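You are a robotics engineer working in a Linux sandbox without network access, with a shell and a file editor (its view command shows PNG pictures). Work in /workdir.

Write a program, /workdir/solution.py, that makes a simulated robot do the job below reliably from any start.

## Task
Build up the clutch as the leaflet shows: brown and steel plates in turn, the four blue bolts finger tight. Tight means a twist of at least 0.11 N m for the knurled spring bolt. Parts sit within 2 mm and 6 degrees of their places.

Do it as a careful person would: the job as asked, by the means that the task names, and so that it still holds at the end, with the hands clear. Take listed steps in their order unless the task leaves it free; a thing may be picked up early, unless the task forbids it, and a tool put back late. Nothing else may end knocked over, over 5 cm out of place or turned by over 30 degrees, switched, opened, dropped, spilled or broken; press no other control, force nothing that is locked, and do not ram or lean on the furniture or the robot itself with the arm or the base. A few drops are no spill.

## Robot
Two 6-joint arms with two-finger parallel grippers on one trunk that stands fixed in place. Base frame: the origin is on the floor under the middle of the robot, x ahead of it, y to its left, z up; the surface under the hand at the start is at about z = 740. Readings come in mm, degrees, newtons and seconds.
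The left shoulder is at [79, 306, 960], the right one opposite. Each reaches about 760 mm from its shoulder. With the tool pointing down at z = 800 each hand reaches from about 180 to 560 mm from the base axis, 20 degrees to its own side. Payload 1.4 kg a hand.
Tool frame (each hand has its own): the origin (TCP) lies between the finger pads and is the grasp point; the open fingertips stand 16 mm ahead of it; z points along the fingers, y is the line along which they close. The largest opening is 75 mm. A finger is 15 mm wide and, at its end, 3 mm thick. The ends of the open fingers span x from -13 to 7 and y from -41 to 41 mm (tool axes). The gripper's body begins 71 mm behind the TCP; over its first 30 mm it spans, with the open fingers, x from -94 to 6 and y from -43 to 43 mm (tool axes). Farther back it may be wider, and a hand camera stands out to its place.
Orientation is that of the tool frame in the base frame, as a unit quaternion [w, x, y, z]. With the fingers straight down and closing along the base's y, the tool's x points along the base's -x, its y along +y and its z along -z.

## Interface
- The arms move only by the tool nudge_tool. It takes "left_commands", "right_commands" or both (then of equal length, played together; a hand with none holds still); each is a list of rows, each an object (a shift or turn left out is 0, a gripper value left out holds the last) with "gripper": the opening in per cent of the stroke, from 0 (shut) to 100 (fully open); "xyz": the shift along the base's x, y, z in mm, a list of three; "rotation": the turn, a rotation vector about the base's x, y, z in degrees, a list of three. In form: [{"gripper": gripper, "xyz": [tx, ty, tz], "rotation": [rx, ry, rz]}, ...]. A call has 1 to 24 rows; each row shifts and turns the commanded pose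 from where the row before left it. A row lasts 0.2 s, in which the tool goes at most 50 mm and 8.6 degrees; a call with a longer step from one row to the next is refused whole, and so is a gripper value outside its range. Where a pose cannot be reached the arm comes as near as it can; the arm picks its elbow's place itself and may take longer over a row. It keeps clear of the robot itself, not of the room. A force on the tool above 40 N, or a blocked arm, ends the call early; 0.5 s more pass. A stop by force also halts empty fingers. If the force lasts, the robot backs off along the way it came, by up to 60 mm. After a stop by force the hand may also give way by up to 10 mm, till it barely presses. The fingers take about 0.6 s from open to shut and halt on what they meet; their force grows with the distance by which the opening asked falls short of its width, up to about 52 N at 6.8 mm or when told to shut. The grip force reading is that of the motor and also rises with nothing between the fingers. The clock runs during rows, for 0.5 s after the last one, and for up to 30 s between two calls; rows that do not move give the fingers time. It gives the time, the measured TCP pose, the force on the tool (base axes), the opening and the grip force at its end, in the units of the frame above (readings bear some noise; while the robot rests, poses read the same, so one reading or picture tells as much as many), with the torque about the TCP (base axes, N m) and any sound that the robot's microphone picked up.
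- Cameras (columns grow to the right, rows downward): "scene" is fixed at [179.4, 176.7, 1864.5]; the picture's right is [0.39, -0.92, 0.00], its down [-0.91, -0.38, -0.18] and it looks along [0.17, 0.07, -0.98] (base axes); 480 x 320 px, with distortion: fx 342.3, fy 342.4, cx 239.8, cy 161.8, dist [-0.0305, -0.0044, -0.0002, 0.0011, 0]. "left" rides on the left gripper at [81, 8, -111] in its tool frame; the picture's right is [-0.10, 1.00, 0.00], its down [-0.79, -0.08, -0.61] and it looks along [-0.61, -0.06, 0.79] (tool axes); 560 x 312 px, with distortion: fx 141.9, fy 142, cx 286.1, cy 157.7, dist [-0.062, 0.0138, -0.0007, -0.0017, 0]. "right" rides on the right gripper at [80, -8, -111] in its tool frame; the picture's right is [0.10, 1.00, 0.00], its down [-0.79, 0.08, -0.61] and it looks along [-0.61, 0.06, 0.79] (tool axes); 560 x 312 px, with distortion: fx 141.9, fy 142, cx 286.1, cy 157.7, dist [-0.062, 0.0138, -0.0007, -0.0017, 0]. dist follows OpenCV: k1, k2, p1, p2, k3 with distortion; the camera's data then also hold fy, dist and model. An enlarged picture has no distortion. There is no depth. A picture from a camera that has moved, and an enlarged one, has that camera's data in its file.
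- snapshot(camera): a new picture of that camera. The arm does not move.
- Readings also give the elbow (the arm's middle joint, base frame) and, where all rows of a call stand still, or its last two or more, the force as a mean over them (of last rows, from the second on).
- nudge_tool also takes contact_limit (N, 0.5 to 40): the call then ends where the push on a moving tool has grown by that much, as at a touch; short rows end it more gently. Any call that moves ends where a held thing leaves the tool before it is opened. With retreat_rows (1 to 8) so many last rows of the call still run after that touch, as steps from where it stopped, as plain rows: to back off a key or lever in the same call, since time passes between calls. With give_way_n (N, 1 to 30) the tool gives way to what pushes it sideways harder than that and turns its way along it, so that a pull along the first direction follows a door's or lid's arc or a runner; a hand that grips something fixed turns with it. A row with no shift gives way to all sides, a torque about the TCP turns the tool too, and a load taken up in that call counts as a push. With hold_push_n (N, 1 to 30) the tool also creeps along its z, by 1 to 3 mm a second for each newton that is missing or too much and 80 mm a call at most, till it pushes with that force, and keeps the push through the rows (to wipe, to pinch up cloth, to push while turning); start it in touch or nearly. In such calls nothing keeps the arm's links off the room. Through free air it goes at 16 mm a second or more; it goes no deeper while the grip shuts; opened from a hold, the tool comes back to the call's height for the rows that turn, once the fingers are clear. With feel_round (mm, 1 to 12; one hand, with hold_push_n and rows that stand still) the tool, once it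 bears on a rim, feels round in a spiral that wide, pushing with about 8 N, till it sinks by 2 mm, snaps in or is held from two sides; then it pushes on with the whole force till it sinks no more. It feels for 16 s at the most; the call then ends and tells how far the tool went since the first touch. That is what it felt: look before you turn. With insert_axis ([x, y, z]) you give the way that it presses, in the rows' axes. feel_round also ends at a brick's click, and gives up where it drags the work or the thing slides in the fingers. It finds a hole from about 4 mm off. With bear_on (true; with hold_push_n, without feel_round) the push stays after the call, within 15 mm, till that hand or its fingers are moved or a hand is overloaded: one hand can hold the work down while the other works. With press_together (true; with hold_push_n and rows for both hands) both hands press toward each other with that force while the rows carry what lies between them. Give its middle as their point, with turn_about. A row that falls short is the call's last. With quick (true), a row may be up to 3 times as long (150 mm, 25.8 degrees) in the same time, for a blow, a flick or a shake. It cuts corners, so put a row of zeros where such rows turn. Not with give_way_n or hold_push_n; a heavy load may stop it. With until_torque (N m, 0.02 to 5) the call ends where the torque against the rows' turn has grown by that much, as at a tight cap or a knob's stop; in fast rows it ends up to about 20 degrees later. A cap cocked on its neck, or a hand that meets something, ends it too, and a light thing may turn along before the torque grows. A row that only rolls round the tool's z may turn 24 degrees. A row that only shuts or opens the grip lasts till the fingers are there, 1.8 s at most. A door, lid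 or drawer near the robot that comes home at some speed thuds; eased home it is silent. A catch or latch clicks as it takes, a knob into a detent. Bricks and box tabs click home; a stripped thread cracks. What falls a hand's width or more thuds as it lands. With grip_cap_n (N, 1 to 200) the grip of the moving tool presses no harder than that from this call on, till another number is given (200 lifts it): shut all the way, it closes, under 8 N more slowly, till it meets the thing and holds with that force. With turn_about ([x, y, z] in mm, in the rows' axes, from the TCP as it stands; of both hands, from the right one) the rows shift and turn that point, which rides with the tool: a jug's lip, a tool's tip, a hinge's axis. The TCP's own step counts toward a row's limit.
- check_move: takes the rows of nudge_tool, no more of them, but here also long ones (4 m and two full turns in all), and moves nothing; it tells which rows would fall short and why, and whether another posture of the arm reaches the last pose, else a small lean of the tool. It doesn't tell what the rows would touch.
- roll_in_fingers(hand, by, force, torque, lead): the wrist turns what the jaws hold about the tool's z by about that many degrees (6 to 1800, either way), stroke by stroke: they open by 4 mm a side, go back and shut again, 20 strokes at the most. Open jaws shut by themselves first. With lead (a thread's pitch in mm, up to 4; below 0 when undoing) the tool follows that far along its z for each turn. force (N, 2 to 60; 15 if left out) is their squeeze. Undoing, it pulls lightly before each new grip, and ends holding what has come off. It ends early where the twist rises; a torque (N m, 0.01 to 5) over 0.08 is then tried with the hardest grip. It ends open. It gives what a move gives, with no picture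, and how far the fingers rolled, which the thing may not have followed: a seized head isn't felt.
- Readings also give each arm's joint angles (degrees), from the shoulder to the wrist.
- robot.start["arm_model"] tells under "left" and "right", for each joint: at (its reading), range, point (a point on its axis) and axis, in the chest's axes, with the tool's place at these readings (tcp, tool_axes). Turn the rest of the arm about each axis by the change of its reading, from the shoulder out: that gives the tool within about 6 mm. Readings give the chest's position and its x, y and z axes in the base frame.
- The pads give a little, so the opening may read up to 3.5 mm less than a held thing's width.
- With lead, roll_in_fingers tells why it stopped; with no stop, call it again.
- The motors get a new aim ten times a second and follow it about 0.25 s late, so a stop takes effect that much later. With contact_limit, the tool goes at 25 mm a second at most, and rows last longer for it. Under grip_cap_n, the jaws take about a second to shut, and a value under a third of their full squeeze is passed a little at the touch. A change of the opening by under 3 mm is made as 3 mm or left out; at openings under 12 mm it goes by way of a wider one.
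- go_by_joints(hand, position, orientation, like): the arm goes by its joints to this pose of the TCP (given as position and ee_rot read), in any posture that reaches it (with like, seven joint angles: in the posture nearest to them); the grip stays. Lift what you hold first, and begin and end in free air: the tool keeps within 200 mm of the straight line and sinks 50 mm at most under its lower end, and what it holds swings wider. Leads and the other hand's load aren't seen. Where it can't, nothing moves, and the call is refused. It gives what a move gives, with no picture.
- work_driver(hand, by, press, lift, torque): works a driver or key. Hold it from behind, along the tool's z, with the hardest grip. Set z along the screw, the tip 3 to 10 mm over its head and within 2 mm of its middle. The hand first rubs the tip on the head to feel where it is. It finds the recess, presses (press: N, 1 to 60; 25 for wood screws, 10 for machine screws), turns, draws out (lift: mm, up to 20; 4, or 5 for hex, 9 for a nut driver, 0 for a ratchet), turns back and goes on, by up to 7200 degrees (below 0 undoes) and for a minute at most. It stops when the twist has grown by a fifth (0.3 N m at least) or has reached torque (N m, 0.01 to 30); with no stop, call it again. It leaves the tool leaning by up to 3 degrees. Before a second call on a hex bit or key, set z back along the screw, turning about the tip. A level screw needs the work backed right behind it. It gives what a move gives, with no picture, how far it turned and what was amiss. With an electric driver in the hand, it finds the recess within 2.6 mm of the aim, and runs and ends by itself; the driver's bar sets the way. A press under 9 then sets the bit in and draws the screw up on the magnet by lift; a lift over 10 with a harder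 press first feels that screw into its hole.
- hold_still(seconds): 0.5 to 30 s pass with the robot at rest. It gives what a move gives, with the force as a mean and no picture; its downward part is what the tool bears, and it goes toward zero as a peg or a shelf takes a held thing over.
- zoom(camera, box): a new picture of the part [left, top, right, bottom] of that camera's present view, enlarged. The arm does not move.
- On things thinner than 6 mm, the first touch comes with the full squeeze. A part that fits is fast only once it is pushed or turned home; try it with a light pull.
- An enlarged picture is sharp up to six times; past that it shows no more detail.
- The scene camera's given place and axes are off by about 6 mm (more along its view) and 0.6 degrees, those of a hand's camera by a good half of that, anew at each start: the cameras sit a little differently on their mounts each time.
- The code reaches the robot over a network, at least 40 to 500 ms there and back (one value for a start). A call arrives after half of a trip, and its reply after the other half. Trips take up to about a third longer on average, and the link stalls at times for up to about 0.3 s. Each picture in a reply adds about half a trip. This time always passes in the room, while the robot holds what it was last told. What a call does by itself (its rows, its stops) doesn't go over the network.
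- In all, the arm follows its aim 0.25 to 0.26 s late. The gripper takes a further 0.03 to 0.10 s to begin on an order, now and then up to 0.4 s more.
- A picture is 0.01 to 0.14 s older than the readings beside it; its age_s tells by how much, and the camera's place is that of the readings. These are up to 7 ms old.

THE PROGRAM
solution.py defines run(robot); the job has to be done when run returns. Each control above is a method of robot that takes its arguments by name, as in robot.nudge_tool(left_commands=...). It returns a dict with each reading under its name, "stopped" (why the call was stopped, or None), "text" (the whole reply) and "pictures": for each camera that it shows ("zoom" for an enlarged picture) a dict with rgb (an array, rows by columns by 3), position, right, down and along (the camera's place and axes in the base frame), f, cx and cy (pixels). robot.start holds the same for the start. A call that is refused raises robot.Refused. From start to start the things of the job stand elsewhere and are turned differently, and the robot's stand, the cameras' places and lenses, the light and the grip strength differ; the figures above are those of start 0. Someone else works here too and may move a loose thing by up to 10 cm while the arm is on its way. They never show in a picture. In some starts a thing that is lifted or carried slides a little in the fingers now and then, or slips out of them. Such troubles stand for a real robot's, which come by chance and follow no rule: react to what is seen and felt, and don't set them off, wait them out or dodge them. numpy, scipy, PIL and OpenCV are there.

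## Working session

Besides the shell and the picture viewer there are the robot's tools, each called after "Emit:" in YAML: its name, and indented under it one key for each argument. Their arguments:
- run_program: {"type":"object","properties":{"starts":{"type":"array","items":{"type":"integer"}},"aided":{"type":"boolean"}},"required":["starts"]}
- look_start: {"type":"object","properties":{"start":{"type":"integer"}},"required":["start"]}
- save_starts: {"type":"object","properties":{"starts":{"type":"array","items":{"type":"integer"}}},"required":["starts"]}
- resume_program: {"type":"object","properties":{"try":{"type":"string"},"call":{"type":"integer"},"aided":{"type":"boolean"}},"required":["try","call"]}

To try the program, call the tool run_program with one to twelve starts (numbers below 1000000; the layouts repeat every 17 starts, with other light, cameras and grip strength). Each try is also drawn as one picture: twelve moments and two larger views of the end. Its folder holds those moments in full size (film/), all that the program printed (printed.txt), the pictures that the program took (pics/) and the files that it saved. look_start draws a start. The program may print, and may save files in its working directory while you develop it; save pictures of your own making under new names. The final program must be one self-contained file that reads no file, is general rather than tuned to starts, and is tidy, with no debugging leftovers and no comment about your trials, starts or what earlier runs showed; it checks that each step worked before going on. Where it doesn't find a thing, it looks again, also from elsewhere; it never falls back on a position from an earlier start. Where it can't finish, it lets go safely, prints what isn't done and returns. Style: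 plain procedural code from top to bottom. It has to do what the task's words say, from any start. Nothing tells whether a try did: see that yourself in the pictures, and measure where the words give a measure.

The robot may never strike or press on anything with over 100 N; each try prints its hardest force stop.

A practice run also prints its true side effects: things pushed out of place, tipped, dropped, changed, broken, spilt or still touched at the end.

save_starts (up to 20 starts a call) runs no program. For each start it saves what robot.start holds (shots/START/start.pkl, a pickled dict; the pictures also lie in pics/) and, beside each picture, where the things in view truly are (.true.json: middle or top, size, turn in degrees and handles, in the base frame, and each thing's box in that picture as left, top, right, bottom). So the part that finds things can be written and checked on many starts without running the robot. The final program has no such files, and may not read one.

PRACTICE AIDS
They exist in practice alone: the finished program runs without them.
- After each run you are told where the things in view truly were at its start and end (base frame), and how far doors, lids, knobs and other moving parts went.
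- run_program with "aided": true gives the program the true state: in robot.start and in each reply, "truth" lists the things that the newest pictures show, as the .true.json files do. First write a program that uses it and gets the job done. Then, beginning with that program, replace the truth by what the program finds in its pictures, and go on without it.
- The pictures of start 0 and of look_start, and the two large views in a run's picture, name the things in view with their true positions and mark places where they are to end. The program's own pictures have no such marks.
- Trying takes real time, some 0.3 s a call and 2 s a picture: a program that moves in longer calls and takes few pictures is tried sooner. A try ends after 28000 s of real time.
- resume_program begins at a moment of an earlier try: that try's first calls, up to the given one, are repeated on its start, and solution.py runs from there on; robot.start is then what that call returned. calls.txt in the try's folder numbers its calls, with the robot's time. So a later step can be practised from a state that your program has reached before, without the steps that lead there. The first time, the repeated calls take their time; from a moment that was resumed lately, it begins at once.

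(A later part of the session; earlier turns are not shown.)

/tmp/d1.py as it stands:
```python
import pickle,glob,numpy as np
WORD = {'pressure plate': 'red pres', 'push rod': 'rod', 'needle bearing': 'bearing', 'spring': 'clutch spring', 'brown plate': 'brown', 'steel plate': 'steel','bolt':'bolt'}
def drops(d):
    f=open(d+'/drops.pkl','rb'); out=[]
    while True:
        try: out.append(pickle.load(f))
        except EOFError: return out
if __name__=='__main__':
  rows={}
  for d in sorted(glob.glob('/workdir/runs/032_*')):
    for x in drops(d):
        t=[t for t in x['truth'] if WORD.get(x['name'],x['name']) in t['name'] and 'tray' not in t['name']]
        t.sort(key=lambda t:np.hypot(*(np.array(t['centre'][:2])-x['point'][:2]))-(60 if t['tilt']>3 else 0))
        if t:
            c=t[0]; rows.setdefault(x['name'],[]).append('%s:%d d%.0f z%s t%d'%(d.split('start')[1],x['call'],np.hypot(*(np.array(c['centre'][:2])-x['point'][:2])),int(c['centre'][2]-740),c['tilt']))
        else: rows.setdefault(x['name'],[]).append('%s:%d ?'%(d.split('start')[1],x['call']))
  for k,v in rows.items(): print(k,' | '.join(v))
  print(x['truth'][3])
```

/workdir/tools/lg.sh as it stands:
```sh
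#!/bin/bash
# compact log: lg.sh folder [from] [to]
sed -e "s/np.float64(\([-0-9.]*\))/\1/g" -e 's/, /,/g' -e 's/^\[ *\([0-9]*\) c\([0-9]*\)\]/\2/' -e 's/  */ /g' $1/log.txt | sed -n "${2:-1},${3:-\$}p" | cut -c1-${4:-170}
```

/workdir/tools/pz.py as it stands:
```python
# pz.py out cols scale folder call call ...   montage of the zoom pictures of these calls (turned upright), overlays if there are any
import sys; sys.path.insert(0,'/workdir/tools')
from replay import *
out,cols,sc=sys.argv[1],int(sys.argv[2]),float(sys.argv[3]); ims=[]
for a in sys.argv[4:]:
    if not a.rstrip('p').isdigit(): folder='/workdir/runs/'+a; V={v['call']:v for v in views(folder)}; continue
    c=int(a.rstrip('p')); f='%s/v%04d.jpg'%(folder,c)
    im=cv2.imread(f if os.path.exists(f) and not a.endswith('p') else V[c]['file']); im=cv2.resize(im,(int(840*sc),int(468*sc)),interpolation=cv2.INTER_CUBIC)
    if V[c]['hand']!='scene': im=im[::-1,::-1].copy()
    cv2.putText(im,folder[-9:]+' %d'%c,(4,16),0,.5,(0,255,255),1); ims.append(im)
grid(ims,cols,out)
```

```bash
cd /workdir; for s in 8 10 14; do echo "== $s"; tools/lg.sh runs/033_start$s 7 220 150 | grep -v -e ' landmark ' -e ' lower ' -e ' held ' -e '^[0-9]* basket [01]' -e 'green tray [01]' -e ' sink ' -e 'find left'| cut -c1-140 | head -48; done
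```

```text
== 8
60 found bolt [-3.76,2.78,4.48,-0.18,-1.37,-3.17] 1.38 6 True
60 plan left bolt [541.0,164.0,819.0] w 19.7 head -15 lean 22 24 cost 1 25
62 part 0.92 [2.79,-2.72,-3.23,-0.01,-0.06,-0.01]
62 steer 0.0 aside [-3.58,3.58,0.2] above 19.97 turn 1.61 pressed 0.0
64 part 0.93 [0.9,-0.43,0.24,-0.01,-0.07,-0.0]
64 steer 0.0 aside [-1.54,-0.01,0.09] above -0.2 turn 0.28 pressed 0.0
65 grip 17.6 50.9 [1.46,-0.52,0.2,0.0,-0.08,-0.28]
69 DROP bolt [476.79,184.06,870.46] 4 8
69 TROUBLE bolt RuntimeError dropped on purpose
70 LOOSE bolt [476.79,184.06,870.46] []
81 fallen bolt [(0.83,[439.0,205.0,17.0],179),(0.81,[445.0,203.0,6.0],56),(0.56,[431.0,206.0,17.0],109),(0.53,[448.0,204.0,11.0],89)]
81 plan left bolt None w 19.7 head 4 lean 39 139 cost 35 293
84 fallen bolt [(0.9,[443.0,204.0,10.0],173),(0.89,[443.0,204.0,10.0],173),(0.74,[445.0,204.0,9.0],107),(0.74,[445.0,204.0,9.0],107)]
84 found bolt [-4.11,-0.14,7.05,-0.38,-5.71,-8.05] 173.31 0 True
84 plan left bolt None w 19.7 head -40 lean 41 143 cost 64 345
87 fallen bolt [(0.91,[442.0,205.0,11.0],173),(0.89,[443.0,204.0,10.0],110),(0.84,[443.0,204.0,10.0],110),(0.84,[444.0,203.0,9.0],110)]
87 found bolt [1.43,0.92,-0.9,5.49,2.34,-0.34] 172.9 0 True
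87 plan left bolt None w 19.7 head -40 lean 39 145 cost 63 356
89 part 0.65 [-4.54,-2.1,1.96,-1.25,3.67,0.07]
89 steer 0.0 aside [-3.96,-0.86,0.26] above 39.49 turn 3.96 pressed 0.0
91 part 0.67 [0.01,-2.25,2.06,-2.32,5.81,-0.02]
91 steer 0.0 aside [-3.08,-1.08,0.23] above 7.96 turn 2.4 pressed 4.0
92 STOP stopped in row 12 (left hand): the force on the tool passed its limit at 45 N (the readings are from after the stop); the commanded 
92 TROUBLE bolt RuntimeError the left arm stopped: stopped in row 12 (left hand): the force on the tool passed its limit at 45 N (the readin
93 LOOSE bolt [476.79,184.06,870.46] []
110 fallen bolt [(0.84,[439.0,205.0,18.0],178),(0.82,[445.0,203.0,7.0],56),(0.68,[434.0,207.0,15.0],126),(0.59,[466.0,193.0,19.0],115)]
110 plan left bolt None w 19.7 head 5 lean 39 140 cost 35 297
113 fallen bolt [(0.95,[443.0,204.0,10.0],174),(0.82,[446.0,204.0,9.0],107),(0.79,[438.0,204.0,9.0],55),(0.73,[451.0,205.0,3.0],91)]
113 found bolt [-4.44,-1.35,7.74,0.5,-4.68,8.22] 173.62 0 True
113 plan left bolt None w 19.7 head -10 lean 33 151 cost 59 387
116 fallen bolt [(0.94,[441.0,204.0,12.0],173),(0.94,[442.0,204.0,11.0],173),(0.83,[445.0,203.0,9.0],99),(0.82,[445.0,203.0,8.0],98)]
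116 found bolt [1.86,-0.2,-1.63,1.9,-0.49,-0.11] 172.75 0 True
116 plan left bolt None w 19.7 head -10 lean 32 152 cost 44 378
118 part 0.76 [0.19,1.16,-0.53,-0.45,0.26,0.0]
118 steer 0.0 aside [0.08,-0.59,0.01] above 37.12 turn 0.36 pressed 0.0
120 part 0.79 [0.94,0.44,1.72,0.9,2.49,0.01]
120 steer 0.0 aside [-0.14,-0.05,0.01] above 5.63 turn 2.4 pressed 4.0
122 part 0.74 [1.9,0.79,1.87,-0.65,1.63,-0.0]
122 steer 0.0 aside [0.54,-0.23,-0.02] above 8.46 turn 1.69 pressed 4.0
123 grip 18.3 51.0 [0.81,0.35,4.43,-1.45,-0.85,0.12]
124 lay left 318.81 0 [457.41,445.18,760.26] 105 -35 117.67 -1.13
147 fallen bolt [(0.67,[442.0,454.0,3.0],83),(0.66,[443.0,454.0,2.0],96),(0.64,[443.0,454.0,2.0],83),(0.5,[320.0,536.0,21.0],175)]
160 fallen bolt [(0.77,[446.0,445.0,18.0],92),(0.58,[453.0,443.0,5.0],96),(0.46,[535.0,411.0,9.0],96),(0.45,[456.0,437.0,7.0],175)]
172 fallen bolt [(0.68,[442.0,458.0,2.0],88),(0.64,[515.0,314.0,16.0],172),(0.62,[435.0,452.0,17.0],111),(0.55,[441.0,442.0,12.0],69)]
172 plan left bolt [541.0,164.0,819.0] w 19.7 head -67 lean 42 52 cost 66 120
175 fallen bolt [(0.87,[454.0,459.0,15.0],91),(0.87,[454.0,459.0,16.0],91),(0.56,[454.0,460.0,13.0],105),(0.48,[458.0,445.0,29.0],86)]
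175 found bolt [2.86,11.95,-11.14,2.96,-1.18,0.2] 90.83 0 False
175 plan left bolt [541.0,164.0,819.0] w 19.7 head -70 lean 41 52 cost 70 124
== 10
49 found bolt [-0.91,1.67,1.81,-0.01,-0.31,2.66] 0.31 5 True
49 plan left bolt [513.0,112.0,819.0] w 19.7 head -28 lean 20 16 cost 8 32
51 part 1.0 [-0.26,2.73,0.31,0.05,0.05,0.07]
51 steer 0.0 aside [1.19,-1.75,0.15] above 16.18 turn 0.66 pressed 0.0
53 part 0.99 [-0.68,0.8,-0.31,0.08,0.07,0.01]
53 steer 0.0 aside [0.56,-1.32,0.09] above 0.75 turn 0.58 pressed 0.0
54 grip 17.7 49.9 [0.15,1.46,-0.73,0.43,0.38,0.16]
58 DROP bolt [482.39,120.18,858.32] 5 8
58 TROUBLE bolt RuntimeError dropped on purpose
59 LOOSE bolt [482.39,120.18,858.32] []
74 fallen bolt [(0.54,[427.0,73.0,10.0],166),(0.49,[431.0,153.0,53.0],115),(0.41,[302.0,128.0,13.0],89),(0.38,[476.0,105.0,61.0],166)]
86 fallen bolt [(0.7,[362.0,263.0,14.0],93),(0.68,[362.0,263.0,14.0],93),(0.56,[448.0,83.0,55.0],90),(0.54,[375.0,267.0,8.0],85)]
96 fallen bolt [(0.55,[445.0,142.0,14.0],90),(0.51,[459.0,151.0,50.0],90),(0.48,[465.0,155.0,6.0],87),(0.45,[474.0,159.0,4.0],93)]
96 plan left bolt None w 19.7 head 18 lean 9 100 cost 12 142
99 fallen bolt [(0.86,[370.0,271.0,8.0],95),(0.69,[380.0,275.0,10.0],82),(0.64,[364.0,270.0,19.0],110),(0.48,[412.0,291.0,11.0],87)]
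99 found bolt [4.98,5.58,10.34,-1.92,1.46,2.43] 94.92 0 False
99 plan left bolt None w 19.7 head 20 lean 9 102 cost 12 143
101 part 0.71 [-3.74,3.31,-4.06,1.18,-3.11,0.06]
101 steer 0.0 aside [2.72,-2.74,0.23] above 28.57 turn 3.22 pressed 0.0
103 part 0.38 [4.95,1.68,-4.25,1.88,3.88,0.02]
103 TROUBLE bolt RuntimeError the bolt is lost from sight
104 LOOSE bolt [482.39,120.18,858.32] []
122 fallen bolt [(0.56,[493.0,165.0,14.0],176),(0.5,[450.0,299.0,19.0],122),(0.47,[482.0,296.0,9.0],64),(0.47,[433.0,58.0,8.0],172)]
134 fallen bolt [(0.61,[362.0,264.0,13.0],94),(0.56,[448.0,83.0,58.0],91),(0.55,[447.0,151.0,16.0],114),(0.54,[364.0,264.0,5.0],87)]
144 fallen bolt [(0.49,[463.0,155.0,7.0],88),(0.48,[452.0,35.0,24.0],92),(0.46,[447.0,147.0,9.0],175),(0.44,[429.0,63.0,19.0],91)]
144 plan left bolt None w 19.7 head 18 lean 14 80 cost 16 165
147 fallen bolt [(0.78,[363.0,264.0,9.0],61),(0.54,[364.0,264.0,4.0],96),(0.52,[377.0,268.0,12.0],103),(0.47,[369.0,264.0,9.0],167)]
147 found bolt [2.54,0.08,0.57,-1.73,-33.0,2.16] 60.77 0 True
147 plan left bolt [513.0,112.0,819.0] w 19.7 head 24 lean 19 40 cost 16 57
150 part 0.68 [8.84,2.28,-4.79,1.18,5.54,0.04]
150 steer 0.0 aside [0.39,-1.64,0.08] above 35.63 turn 5.86 pressed 0.0
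152 part 0.57 [1.05,0.98,-3.35,0.98,6.3,-0.01]
152 steer 0.0 aside [1.79,-1.44,0.12] above 24.19 turn 0.91 pressed 0.0
154 part 0.66 [-2.0,-0.86,-0.24,4.08,8.19,0.01]
154 steer 0.0 aside [-1.15,2.74,-0.16] above 5.63 turn 3.07 pressed 4.0
156 part 0.53 [-3.22,-0.38,-0.23,2.79,5.44,0.08]
156 steer 0.0 aside [4.21,-0.15,0.16] above -0.36 turn 2.7 pressed 6.79
158 part 0.61 [3.25,0.19,-0.06,0.97,3.84,-0.03]
158 steer 0.0 aside [-5.91,4.67,-0.41] above 3.13 turn 3.8 pressed 6.79
158 TROUBLE bolt RuntimeError the hand comes down on something
159 LOOSE bolt [482.39,120.18,858.32] []
181 fallen bolt [(0.58,[436.0,53.0,16.0],177),(0.56,[727.0,120.0,18.0],89),(0.5,[448.0,161.0,57.0],111),(0.49,[449.0,299.0,19.0],122)]
195 fallen bolt [(0.72,[362.0,263.0,15.0],93),(0.55,[441.0,152.0,26.0],114),(0.55,[449.0,81.0,57.0],91),(0.55,[376.0,268.0,13.0],98)]
208 fallen bolt [(0.6,[433.0,57.0,12.0],172),(0.57,[740.0,32.0,8.0],82),(0.51,[458.0,150.0,53.0],91),(0.49,[735.0,39.0,13.0],64)]
208 plan left bolt None w 23.8 head -71 lean 10 93 cost 39 165
208 LIMIT
== 14
57 found bolt [-3.58,1.35,2.26,0.34,-0.72,3.07] 0.79 4 True
57 plan left bolt [576.0,32.0,819.0] w 19.7 head -32 lean 41 44 cost 3 48
59 part 0.86 [-0.32,-1.81,1.3,0.02,-0.1,-0.03]
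59 steer 0.0 aside [-0.6,1.56,0.06] above 15.86 turn 0.67 pressed 0.0
61 part 0.87 [1.19,-1.55,-0.78,0.06,-0.11,0.01]
61 steer 0.0 aside [-2.5,1.33,0.17] above 1.64 turn 0.87 pressed 0.0
63 part 0.76 [0.37,-0.3,0.34,0.07,-0.05,0.0]
63 steer 0.0 aside [-0.4,0.36,0.03] above -0.1 turn 0.83 pressed 0.0
64 grip 18.5 60.1 [0.08,-0.52,0.16,-0.08,0.82,-0.13]
68 DROP bolt [477.19,62.54,878.54] 4 9
68 TROUBLE bolt RuntimeError dropped on purpose
69 LOOSE bolt [477.19,62.54,878.54] []
83 fallen bolt [(0.91,[460.0,91.0,17.0],173),(0.84,[467.0,88.0,7.0],64),(0.79,[468.0,88.0,6.0],65),(0.59,[567.0,83.0,18.0],164)]
83 plan left bolt None w 19.7 head -32 lean 39 144 cost 6 642
86 fallen bolt [(0.97,[466.0,87.0,9.0],174),(0.96,[467.0,87.0,9.0],174),(0.8,[467.0,87.0,9.0],110),(0.78,[467.0,87.0,9.0],110)]
86 found bolt [-5.83,-2.07,8.28,1.0,0.83,-16.21] 173.88 0 True
86 plan left bolt None w 19.7 head -106 lean 26 153 cost 88 605
89 fallen bolt [(0.96,[463.0,89.0,11.0],174),(0.92,[461.0,84.0,6.0],91),(0.79,[463.0,89.0,8.0],57),(0.59,[501.0,61.0,15.0],114)]
89 found bolt [3.66,1.38,-1.7,2.39,7.31,-2.63] 173.62 0 True
89 plan left bolt None w 19.7 head -32 lean 40 139 cost 6 613
92 part 0.77 [-4.87,3.37,4.02,-7.52,-3.11,0.49]
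92 steer 0.0 aside [-2.77,-5.79,0.11] above 41.25 turn 8.32 pressed 0.0
94 part 0.86 [1.25,0.81,-2.21,-9.22,-0.47,-0.39]
94 steer 0.0 aside [1.71,-1.64,-0.06] above 31.41 turn 3.0 pressed 0.0
96 part 0.71 [-1.89,-1.66,2.87,-7.86,-2.6,0.03]
96 steer 0.0 aside [-2.94,1.01,0.11] above 6.45 turn 2.88 pressed 4.0
98 part 0.75 [-0.29,-0.12,0.52,-7.95,-2.37,-0.0]
98 steer 0.0 aside [-1.02,0.19,0.04] above 6.4 turn 0.39 pressed 4.0
99 STOP stopped in row 1 (left hand): the force on the tool passed its limit at 40 N (the readings are from after the stop); the commanded p
100 grip 18.4 55.0 [-0.65,-1.27,3.38,-0.32,0.2,0.2]
101 lay left 583.41 0 [467.9,340.33,760.71] 90 -28 110.63 -2.19
124 fallen bolt [(0.71,[490.0,348.0,2.0],96),(0.55,[444.0,281.0,9.0],63),(0.54,[480.0,349.0,17.0],132),(0.53,[424.0,228.0,12.0],65)]
135 fallen bolt [(0.76,[480.0,353.0,15.0],93),(0.59,[521.0,366.0,15.0],172),(0.58,[478.0,348.0,13.0],10),(0.55,[387.0,461.0,23.0],82)]
146 fallen bolt [(0.73,[488.0,351.0,4.0],88),(0.66,[480.0,347.0,18.0],112),(0.65,[524.0,312.0,15.0],172),(0.58,[524.0,207.0,15.0],175)]
146 plan left bolt [576.0,32.0,819.0] w 19.7 head -88 lean 39 56 cost 72 128
149 fallen bolt [(0.88,[482.0,345.0,12.0],95),(0.8,[483.0,344.0,14.0],84),(0.8,[483.0,344.0,14.0],84),(0.54,[526.0,360.0,11.0],92)]
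149 found bolt [2.15,1.87,8.35,1.21,2.67,-3.41] 95.4 0 False
149 plan left bolt None w 23.8 head 1 lean 5 95 cost 4 382
152 fallen bolt [(0.74,[527.0,316.0,12.0],98),(0.63,[487.0,347.0,3.0],96),(0.63,[487.0,347.0,3.0],96),(0.57,[479.0,344.0,8.0],8)]
152 found bolt [-3.62,44.42,30.0,-86.42,1.01,-8.19] 97.99 0 True
152 plan left bolt None w 19.7 head -3 lean 10 112 cost 2 317
155 part 0.4 [8.83,-1.06,8.36,-2.66,5.76,0.06]
155 TROUBLE bolt RuntimeError the bolt is lost from sight
156 LOOSE bolt [469.02,332.47,753.22] []
173 fallen bolt [(0.75,[488.0,348.0,4.0],95),(0.71,[490.0,348.0,3.0],96),(0.55,[445.0,281.0,7.0],64),(0.5,[427.0,225.0,5.0],64)]
185 fallen bolt [(0.78,[479.0,353.0,17.0],93),(0.75,[479.0,353.0,17.0],93),(0.64,[517.0,367.0,21.0],171),(0.54,[482.0,347.0,8.0],12)]
197 fallen bolt [(0.7,[489.0,351.0,4.0],88),(0.63,[481.0,348.0,16.0],113),(0.57,[594.0,277.0,12.0],105),(0.55,[530.0,206.0,7.0],176)]
197 plan left bolt [576.0,32.0,819.0] w 19.7 head -88 lean 39 56 cost 73 129
```

```bash
cd /workdir; python3 tools/pz.py /tmp/a.png 3 0.55 033_start8 89 91 122 175 033_start10 99 101 103 147 156 033_start14 86 98 149 152 155 033_start6 177
```

```text
(no output)
```

View /tmp/a.png

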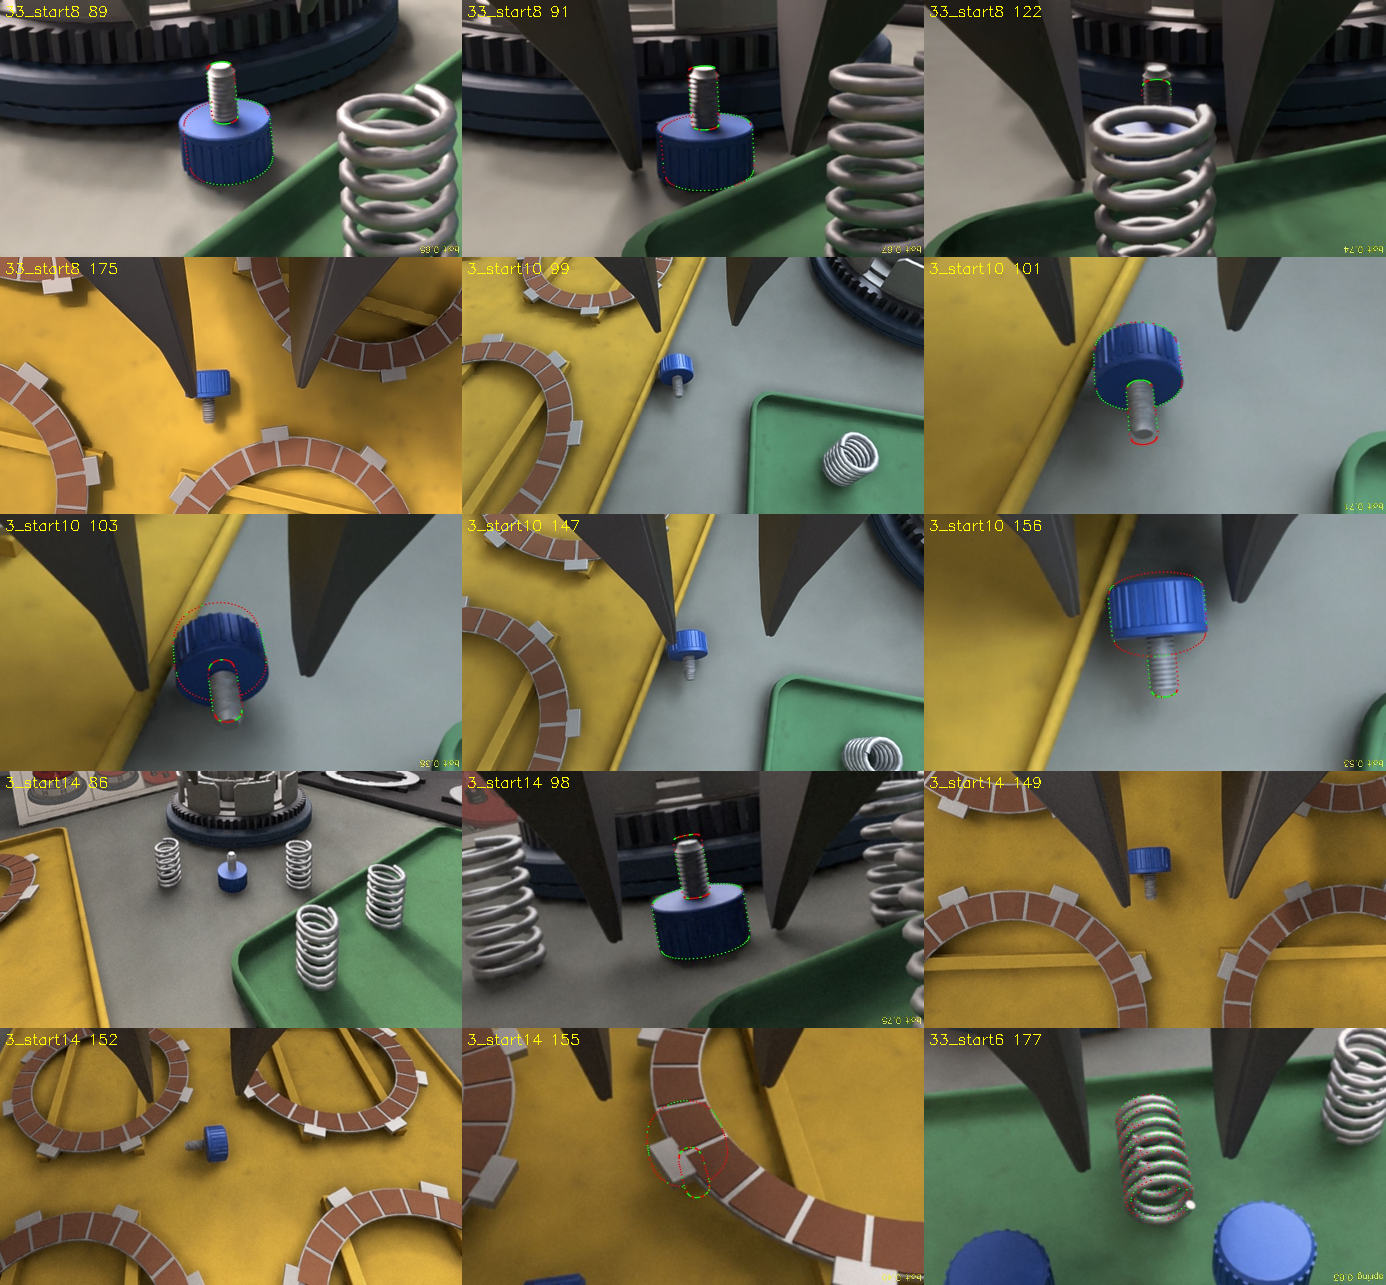

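```bash
cd /workdir; cat src/b_edges.py; grep -h DONE runs/030_start5/log.txt | tail -22; nproc; python3 -c "import cv2,numpy,scipy;print(cv2.__version__,numpy.__version__,scipy.__version__,cv2.getNumThreads())"; env | grep -i thread
```

```text
# ---------------------------------------------------------------- fitting shapes to pictures
# An edge sample is a row: point (3), tangent (3), colour weights (3).  The weighted colour is
# higher on the tangent's left as seen from outside; weights of zero accept any contrast.

LIGHT = np.array([1.0, 1.0, 1.0]) / 3
RED = np.array([1.0, -0.6, -0.4])
BLUE = np.array([-0.7, -0.3, 1.0])
NOT_GREEN = np.array([0.6, -1.0, 0.4])
BROWN = np.array([1.0, -1.4, 0.3])
GREEN = -NOT_GREEN
WARM = np.array([1.0, -0.2, -0.1])
BRASS = np.array([1.0, -0.8, -0.2])
PALE = np.array([0.0, 0.0, 1.0])
ANY = np.zeros(3)


def arc(radius, z, colour, centre=(0, 0), start=0.0, end=360.0, step=1.5):
    """Samples of a level arc; the colour is higher inside it."""
    count = max(2, int(np.radians(end - start) * radius / step))
    a = np.radians(start + (np.arange(count) + 0.5) / count * (end - start))
    c, s, zero = np.cos(a), np.sin(a), np.zeros(count)
    return np.c_[centre[0] + radius * c, centre[1] + radius * s, zero + z, -s, c, zero, np.tile(colour, (count, 1))]


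def line(a, b, colour, step=1.5):
    a, b = np.asarray(a, float), np.asarray(b, float)
    length = np.linalg.norm(b - a)
    count = max(1, int(round(length / step)))
    along = (np.arange(count)[:, None] + 0.5) / count
    return np.c_[a + along * (b - a), np.tile((b - a) / length, (count, 1)), np.tile(colour, (count, 1))]


def repeated(edges, count, first=0.0):
    """The samples, repeated evenly round the z axis."""
    turns = [rot(2, first + 360.0 * i / count).T for i in range(count)]
    return np.vstack([np.c_[edges[:, :3] @ R, edges[:, 3:6] @ R, edges[:, 6:]] for R in turns])


def bearing_of(eye, centre=(0, 0)):
    return np.degrees(np.arctan2(eye[1] - centre[1], eye[0] - centre[0]))


def flanks(radius, low, high, colour, eye, centre=(0, 0), step=1.0):
    """The two outline edges of an upright cylinder seen from the eye; the colour is higher inside."""
    middle = np.array([centre[0], centre[1], 0.0])
    half = np.degrees(np.arccos(min(1.0, radius / max(1e-6, np.hypot(*(eye[:2] - middle[:2]))))))
    a = bearing_of(eye, centre)
    return np.vstack([line(middle + polar(radius, a + half, low), middle + polar(radius, a + half, high), colour, step),
                      line(middle + polar(radius, a - half, high), middle + polar(radius, a - half, low), colour, step)])


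def near_arc(radius, z, colour, eye, centre=(0, 0), half=70.0, step=1.0):
    a = bearing_of(eye, centre)
    return arc(radius, z, colour, centre, a - half, a + half, step)


def far_arc(radius, z, colour, eye, centre=(0, 0), half=90.0, step=1.0):
    a = bearing_of(eye, centre) + 180
    return arc(radius, z, colour, centre, a - half, a + half, step)


def behind_tube(points, eye, outer, low, high, inner=0.0, centre=(0, 0)):
    """Which points are hidden from the eye by an upright tube or cylinder."""
    ray = eye - points
    start = points[:, :2] - centre
    rise = np.where(np.abs(ray[:, 2]) < 1e-6, 1e-6, ray[:, 2])
    t0, t1 = (low - points[:, 2]) / rise, (high - points[:, 2]) / rise
    first = np.maximum(np.minimum(t0, t1), 1.2 / np.linalg.norm(ray, axis=1))
    last = np.minimum(np.maximum(t0, t1), 1.0)
    nearest = np.clip(-(start * ray[:, :2]).sum(1) / np.maximum((ray[:, :2] ** 2).sum(1), 1e-9), first, last)
    least, at_first, at_last = [np.linalg.norm(start + t[:, None] * ray[:, :2], axis=1) for t in (nearest, first, last)]
    return (first < last) & (least < outer) & (np.maximum(at_first, at_last) > inner)


def behind_solids(points, eye, solids):
    """Which points are hidden from the eye by upright tubes, each (centre, inner, outer, low, high)."""
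    covered = np.zeros(len(points), bool)
    for centre, inner, outer, low, high in solids:
        covered |= behind_tube(points, eye, outer + 0.5, low, high, inner - 0.5, centre)
    return covered


# A view is an undistorted picture: its image, focal length, centre, the camera's pose, and a test for covered points.

def softened(rgb):
    return cv2.GaussianBlur(np.asarray(rgb, np.float32), (0, 0), 0.7)


def project(view, points):
    seen = apply(inv(view["camera"]), points)
    return seen[..., :2] / np.maximum(seen[..., 2:], 1.0) * view["f"] + view["centre"]


def ray_of(view, pixel):
    ray = view["camera"][:3, :3] @ np.r_[(pixel - view["centre"]) / view["f"], 1.0]
    return ray / np.linalg.norm(ray)


def sample(image, pixels):
    shape = pixels.shape[:-1]
    grid = pixels.reshape(shape[0], -1, 2).astype(np.float32)
    return cv2.remap(image, grid, None, cv2.INTER_LINEAR, borderMode=cv2.BORDER_REPLICATE).reshape(*shape, -1)


def in_picture(view, pixels, margin=3):
    height, width = view["image"].shape[:2]
    return (pixels > margin).all(-1) & (pixels[..., 0] < width - 1 - margin) & (pixels[..., 1] < height - 1 - margin)


def close_up(view, point, half, detail):
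    """What lies within `half` mm of a point, as a camera turned toward it would show it with `detail` mm to a pixel."""
    toward = apply(inv(view["camera"]), point)
    distance = np.linalg.norm(toward)
    R = Rotation.align_vectors([toward], [[0, 0, 1]])[0].as_matrix()
    size, fine = int(2 * half / detail), int(np.ceil(0.8 * detail * view["f"] / toward[2].clip(0.3 * distance)))
    lenses = [np.array([[f, 0, u], [0, f, v], [0, 0, 1]]) for f, (u, v) in
              ((view["f"], view["centre"]), (fine * distance / detail, [(size * fine - 1) / 2] * 2))]
    image = cv2.warpPerspective(view["image"], lenses[0] @ R @ np.linalg.inv(lenses[1]), (size * fine,) * 2,
                                flags=cv2.INTER_LINEAR | cv2.WARP_INVERSE_MAP, borderMode=cv2.BORDER_REPLICATE)
    return {"image": softened(cv2.resize(image, (size, size), interpolation=cv2.INTER_AREA)), "f": distance / detail,
            "centre": np.full(2, (size - 1) / 2), "camera": view["camera"] @ frame(R=R), "hidden": view["hidden"], "slopes": {}}


def visible(view, shape, T):
    """The samples of a shape at T that nothing covers.  shape(eye) gives them all, for an eye in the shape's frame."""
    edges = shape(apply(inv(T), view["camera"][:3, 3]))
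    return edges[~view["hidden"](apply(T, edges[:, :3]))]


def edges_in_view(view, T, edges):
    """The samples that fall into the picture, with their pixels and normals."""
    points = apply(T, edges[:, :3])
    pixels, depth = project(view, points), apply(inv(view["camera"]), points)[:, 2]
    tangent = project(view, points + 0.1 * edges[:, 3:6] @ T[:3, :3].T) - pixels
    length = np.linalg.norm(tangent, axis=1)
    keep = in_picture(view, pixels) & (depth > 20) & (length * depth > 0.02 * view["f"])
    tangent = tangent[keep] / length[keep, None]
    return edges[keep], pixels[keep], np.c_[tangent[:, 1], -tangent[:, 0]]


def match_edges(view, pixels, normals, colours, reach):
    """For each sample, the offset along its normal to the best edge within reach, and that edge's strength."""
    steps = np.arange(-np.ceil(reach) - 2, np.ceil(reach) + 3)
    along = np.c_[-normals[:, 1], normals[:, 0]]
    where = pixels[:, None] + steps[None, :, None] * normals[:, None]
    profile = sum(sample(view["image"], where + k * along[:, None]) for k in (-1.2, 0.0, 1.2)) / 3
    slope = (profile[:, 2:] - profile[:, :-2]) / 2
    signed = np.abs(colours).sum(1) > 0
    response = np.where(signed[:, None], (slope * colours[:, None]).sum(2), np.linalg.norm(slope, axis=2) / 1.7)
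    before, at, after = response[:, :-2], response[:, 1:-1], response[:, 2:]
    strength = at / (profile[:, 2:-2].mean(2) + 25)
    peak = (at >= before) & (at > after) & (strength > 0.008)
    rating = np.where(peak, np.sqrt(np.maximum(strength, 0)) * np.exp(-0.5 * (steps[2:-2] / (0.75 * reach)) ** 2), 0)
    rows, best = np.arange(len(pixels)), rating.argmax(1)
    b, m, a = before[rows, best], at[rows, best], after[rows, best]
    offset = steps[2:-2][best] + np.clip(0.5 * (b - a) / np.minimum(b - 2 * m + a, -1e-6), -0.5, 0.5)
    return offset, np.where(rating[rows, best] > 0, strength[rows, best], 0.0)


def fit_edges(view, edges, T, spread, reaches, expected):
    """Moves the pose T till the samples lie on the picture's edges, looking less far (in pixels) in each round.
    It is drawn toward `expected`, with `spread` as its standard deviations or its information matrix.
    Gives the pose and the share of samples that met an edge."""
    prior = np.diag(1.0 / np.asarray(spread, float) ** 2) if np.ndim(spread) == 1 else spread
    for reach in reaches:
        shown, pixels, normals = edges_in_view(view, T, edges)
        if len(shown) < 25:
            return T, 0.0
        offset, strength = match_edges(view, pixels, normals, shown[:, 6:], reach)
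        seen = inv(view["camera"]) @ T
        points = apply(seen, shown[:, :3])
        pull = (np.c_[normals, -(normals * points[:, :2]).sum(1) / points[:, 2]] * view["f"] / points[:, 2:]) @ seen[:3, :3]
        rows = np.c_[pull, np.radians(np.cross(shown[:, :3], pull))]
        drift, step = log6(inv(expected) @ T), np.zeros(6)
        for width in (1.2 * reach, 0.8 * reach, max(1.2, 0.5 * reach)):
            weight = np.minimum(strength / 0.03, 1.0) * np.maximum(0, 1 - ((offset - rows @ step) / width) ** 2) ** 2
            weight /= max(1.0, 0.5 * reach) ** 2
            step = np.linalg.solve(rows.T @ (rows * weight[:, None]) + prior, rows.T @ (weight * offset) - prior @ drift)
        T = T @ exp6(step)
    return T, float(((strength > 0) & (np.abs(offset - rows @ step) < np.maximum(1.0, 0.22 * view["f"] / points[:, 2]))).mean())


def slope_maps(view, colour, blur):
    """Softened and evened gradients of one colour weighting, kept with the view."""
    key = (tuple(colour), blur)
    if key not in view["slopes"]:
        weights = colour if colour.any() else LIGHT
        plain = cv2.GaussianBlur(view["image"] @ weights.astype(np.float32), (0, 0), blur)
        level = cv2.GaussianBlur(view["image"] @ LIGHT.astype(np.float32), (0, 0), 2 * blur) + 25
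        gx, gy = [cv2.Sobel(plain, cv2.CV_32F, *d, scale=blur / 8) / level for d in ((1, 0), (0, 1))]
        size = np.hypot(gx, gy) + 0.03
        view["slopes"][key] = (gx / size, gy / size)
    return view["slopes"][key]


def shifted_poses(view, edges, T, radius, count=2, blur=2.0):
    """Slides the samples over the picture by up to `radius` pixels; gives the best (likeness, pose) pairs."""
    edges, pixels, normals = edges_in_view(view, T, edges)
    if len(edges) < 25:
        return []
    pick = np.linspace(0, len(edges) - 1, min(len(edges), 220)).astype(int)
    step = max(1, int(round(blur)))
    radius = int(radius) // step * step
    likeness = np.zeros((2 * radius // step + 1,) * 2, np.float32)
    padded = {}
    for (u, v), (nx, ny), colour in zip(np.round(pixels[pick]).astype(int), normals[pick].tolist(), map(tuple, edges[pick, 6:])):
        if colour not in padded:
            padded[colour] = [np.pad(g, radius) for g in slope_maps(view, np.array(colour), blur)]
        gx, gy = [g[v:v + 2 * radius + 1:step, u:u + 2 * radius + 1:step] for g in padded[colour]]
        response = gx * nx + gy * ny
        likeness += response * np.abs(response) if any(colour) else 0.6 * response ** 2
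    peaks = np.argwhere(likeness >= cv2.dilate(likeness, np.ones((5, 5), np.uint8)))
    middle, eye = apply(T, edges[:, :3].mean(0)), view["camera"][:3, 3]
    poses = []
    for row, column in peaks[np.argsort(-likeness[tuple(peaks.T)])[:count]]:
        ray = ray_of(view, project(view, middle) + np.array([column, row]) * step - radius)
        poses.append((float(likeness[row, column]) / len(pick), frame(eye + ray * np.linalg.norm(middle - eye) - middle) @ T))
    return poses


def refit(view, shape, guess, spread, expected=None, first=(12, 9, 6, 5)):
    """The shape's pose near the guess, and the share of its outline that was seen there."""
    T, expected = guess, guess if expected is None else expected
    for reaches in (first, (4, 3, 2, 2)):
        T, share = fit_edges(view, visible(view, shape, T), T, spread, reaches, expected)
    return T, share


def search(view, shape, guess, spread, radius, yaws=(0,), enough=1.0, expected=None):
    """Like refit, for a shape that may be up to `radius` mm off the guess and turned by any of the yaws."""
    best, wide = refit(view, shape, guess, spread, expected), radius > 12
    for again in range(1 + wide):
        if best[1] >= enough:
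            break
        start = best[0] if again else guess
        sight = start[:3, 3] - view["camera"][:3, 3]
        distance = np.linalg.norm(sight)
        found = []
        for yaw in yaws:
            for farther in range(-10 - 10 * wide, 11 + 10 * wide, 10) if distance < 400 else (0,):
                T = frame(sight / distance * farther) @ start @ flat(0, 0, 0, yaw)
                found += shifted_poses(view, visible(view, shape, T), T, min(150, radius * view["f"] / distance))
        for _, T in sorted(found, key=lambda pair: -pair[0])[:4]:
            if best[1] < enough:
                best = max(best, refit(view, shape, T, spread, expected, (9, 6, 5) if wide else (6, 5)), key=lambda fit: fit[1])
    return best
[  72 c55] DONE 1 brown plate real 155 cpu 23
[ 104 c77] DONE 2 steel plate real 205 cpu 26
[ 139 c100] DONE 3 brown plate real 254 cpu 29
[ 173 c122] DONE 4 steel plate real 322 cpu 32
[ 209 c145] DONE 5 brown plate real 381 cpu 34
[ 245 c168] DONE 6 steel plate real 451 cpu 37
[ 283 c193] DONE 7 brown plate real 511 cpu 40
[ 365 c253] DONE 8 push rod real 686 cpu 59
[ 426 c299] DONE 9 pusher real 815 cpu 75
[ 467 c325] DONE 10 needle bearing real 885 cpu 81
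[ 515 c357] DONE 11 washer real 1001 cpu 89
[ 627 c424] DONE 12 pressure plate real 1220 cpu 101
[ 682 c460] DONE 13 spring real 1336 cpu 109
[ 749 c505] DONE 14 spring real 1462 cpu 117
[ 797 c538] DONE 15 spring real 1580 cpu 124
[ 847 c573] DONE 16 spring real 1700 cpu 130
[1155 c699] DONE 17 bolt real 3822 cpu 139
[1412 c796] DONE 18 bolt real 5256 cpu 146
2
4.12.0 2.3.5 1.16.1 2
```

```bash
cd /workdir; cat tools/replay.py; cat /tmp/d4.py; cat /tmp/ed.py; for d in runs/030_* runs/031_*; do echo $d $(grep DONE $d/log.txt | tail -1); done
```

```text
import sys,json,time; sys.path.insert(0,'/workdir/tools')
from dev import *
def load_all():
    G=load_src(*[os.path.basename(f)[:-3] for f in sorted(glob.glob('/workdir/src/[a-y]*_*.py'))]); G['say']=G['draw']=lambda *a,**k:None; return G
def views(folder):
    f=open(folder+'/views.pkl','rb'); V=[]
    while True:
        try: V.append(pickle.load(f))
        except EOFError: break
    Z=sorted(glob.glob(folder+'/pics/*_zoom.png'),key=lambda p:int(os.path.basename(p).split('_')[0]))
    L={}
    for l in open(folder+'/log.txt'):
        try: c=int(l.split('c')[1].split(']')[0])
        except: continue
        L.setdefault(c,[]).append(l.split(']',1)[1].strip())
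    for v in V:
        if v['n']<=len(Z): v['file']=Z[v['n']-1]
        v['log']=L.get(v['call'],[]); v['next']=L.get(v['call']+1,[]); v['folder']=folder
    return [v for v in V if 'file' in v]
def rebuild(G,v):
    p=json.load(open(v['file'][:-3]+'json')); p['rgb']=cv2.imread(v['file'])[:,:,::-1]
    hand=v['hand']; held=v['held'] and {**v['held'],'part':G['KINDS'][v['name']]}
    bot={'mount':{hand:v['mount']},'pose':{hand:v['pose']},'opening':{hand:v['opening']},'held':{hand:held},'solids':v['solids']}
    bot.update({'shift':{hand:v['shift']},'places':v['places']} if 'shift' in v else {'shift':{hand:np.eye(4)},'places':{'basket':[v['basket']]}})
    view={'image':G['softened'](p['rgb']),'f':p['f'],'centre':np.array([p['cx'],p['cy']]),'camera':v['camera'],'slopes':{},'hidden':G['covering'](bot,hand)}
    return bot,view,p
def show(G,view,shape,T,label='',sc=1.5,im=None):
    E,px,n=G['edges_in_view'](view,T,G['visible'](view,shape,T))
    if im is None: im=cv2.resize(np.clip(view['image'],0,255).astype(np.uint8)[:,:,::-1],None,fx=sc,fy=sc,interpolation=cv2.INTER_CUBIC)
    if len(E):
        off,st=G['match_edges'](view,px,n,E[:,6:],2)
        for u,o,s in zip(px,off,st): cv2.circle(im,tuple(np.round(((u+.5)*sc-.5)*8).astype(int)),6,(0,255,0) if s>0 and abs(o)<1 else (0,0,255),-1,cv2.LINE_AA,3)
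    cv2.putText(im,label,(4,16),0,.5,(0,255,255),1); return im
def tiles_at(G,V,last):
    """panorama made of the consecutive tiles that end at call `last`, with a bot"""
    vs=[v for v in V if v['call']<=last]; out=[vs.pop()]
    P=lambda v:json.load(open(v['file'][:-3]+'json'))
    while vs and vs[-1]['call']==out[-1]['call']-1 and not vs[-1]['log']: out.append(vs.pop())
    T=[]
    for v in out[::-1]:
        bot,view,p=rebuild(G,v); T.append({**view,'image':p['rgb']})
    size=np.array(T[0]['image'].shape[1::-1],float); f=np.median([t['f'] for t in T])
    corners=np.array([(c-t['centre'])*f/t['f'] for t in T for c in (0,size)]); centre,(w,h)=-corners.min(0),np.ptp(corners,axis=0).astype(int)
    image=np.full((h,w,3),90,np.uint8)
    for t in T:
        s=f/t['f']; cv2.warpAffine(np.ascontiguousarray(t['image'],np.uint8),np.c_[s*np.eye(2),centre-s*t['centre']],(w,h),image,cv2.INTER_LINEAR,cv2.BORDER_TRANSPARENT)
    bot['steps']=G['STEPS'][v['step']:]
    return bot,{**T[0],'image':image,'f':f,'centre':centre}
import sys; sys.path.insert(0,'/workdir/tools'); sys.path.insert(0,'/tmp')
from replay import *
from d1 import drops,WORD
G=load_all(); ims=[]; names=sys.argv[1].split(','); 
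if len(sys.argv)>3: exec(sys.argv[3],G)
for name in names:
  for s in (0,2,3,5,7,9,10,13):
    d='/workdir/runs/032_start%d'%s; V=views(d); D=drops(d)
    for k,x in enumerate(D):
        if x['name']!=name: continue
        bot,view=tiles_at(G,V,x['call'])
        bot['places']={**{k:[] for k in G['KINDS']},**bot['places']}; bot['held']={'left':None}
        sh=bot['shift']['left']; out=[]
        tr=[t for t in x['truth'] if WORD.get(name,name) in t['name'] and 'tray' not in t['name']]
        off=bot['places']['basket'][0][:3,3]-[t for t in x['truth'] if 'basket' in t['name']][0]['centre']; off[2]=0
        gt=bot['places']['green tray'][0]; gt=gt@G['flat'](0,0,0,180*(gt[0,0]<0))
        gone=[y['source'][:2,3] for y in D[:k+1]]
        here=lambda p: all(np.hypot(*(p[:2]-g))>(22 if p[2]!=752 else 40) for g in gone)
        for n,P in {'bolt':[(0,y) for y in (-78,-26,26,78)],'pusher':[(-44,26)],'needle bearing':[(-44,-26)],'washer':[(-44,-78)]}.items():
            bot['places'][n]=[T for T in [gt@G['flat'](*p,G['KINDS'][n]['rest']) for p in P] if here(T[:3,3])]
        for n in ('spring','brown plate','steel plate'):
            bot['places'][n]=[G['flat'](*(t['centre']+off)[:2],740+G['KINDS'][n]['rest']) for t in D[0]['truth'] if WORD[n] in t['name'] and 'tray' not in t['name'] and here(t['centre']+off)]
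        G['say']=lambda *a: out.append(a[2])
        t0=time.time(); r=G['find_fallen'](bot,'left',view,name,G['spots_round'](x['point'],150)); dt=time.time()-t0
        def mark(b):
            m=[t for t in tr if np.hypot(*(t['centre']+off-b)[:2])<15]
            return '[T%d z%+d]'%(m[0]['tilt'],b[2]-m[0]['centre'][2]+740) if m else '(%d,%d,%d)'%tuple(b)
        print(s,name[:6],'%.0fs'%dt,' '.join('%.2f%st%d'%(a,mark(b),c) for a,b,c in out[0][:4]),flush=True)
        if r is not None:
            part,T=r; big=part['radius']>30
            p=G['close_up'](view,G['middle_of'](part,sh@T),85 if big else 30,0.85 if big else 0.3)
            ims.append(show(G,p,part['shape'],sh@T,'%d %.2f t%d'%(s,out[0][0][0],G['tilt_of'](T)),1.2))
grid(ims,8,sys.argv[2])

def sub(p,a,b,n=1):
    s=open('/workdir/src/'+p).read(); assert s.count(a)>=1,(p,a); open('/workdir/src/'+p,'w').write(s.replace(a,b) if n==0 else s.replace(a,b,n))
def between(p,a,b,new):
    s=open('/workdir/src/'+p).read(); i=s.index(a); j=s.index(b,i) if b else len(s); open('/workdir/src/'+p,'w').write(s[:i]+new+s[j:])
runs/030_start18 [1347 c823] DONE 18 bolt real 4396 cpu 162
runs/030_start19 [ 883 c645] DONE 16 spring real 1747 cpu 142
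runs/030_start20 [1168 c729] DONE 17 bolt real 4368 cpu 136
runs/030_start21 [ 495 c320] DONE 9 pusher real 840 cpu 69
runs/030_start23 [1282 c815] DONE 18 bolt real 4450 cpu 159
runs/030_start24 [1565 c729] DONE 18 bolt real 4930 cpu 129
runs/030_start25 [1385 c755] DONE 18 bolt real 4462 cpu 141
runs/030_start26 [1505 c768] DONE 18 bolt real 4551 cpu 140
runs/030_start27 [1535 c951] DONE 18 bolt real 5039 cpu 213
runs/030_start31 [ 886 c639] DONE 16 spring real 1773 cpu 125
runs/030_start33 [1501 c988] DONE 17 bolt real 5381 cpu 159
runs/030_start5 [1412 c796] DONE 18 bolt real 5256 cpu 146
runs/031_start0 [ 363 c174] DONE 17 bolt real 673 cpu 28
runs/031_start16 [ 433 c204] DONE 17 bolt real 790 cpu 36
runs/031_start2 [ 389 c194] DONE 17 bolt real 743 cpu 33
runs/031_start7 [ 436 c185] DONE 17 bolt real 759 cpu 35
```

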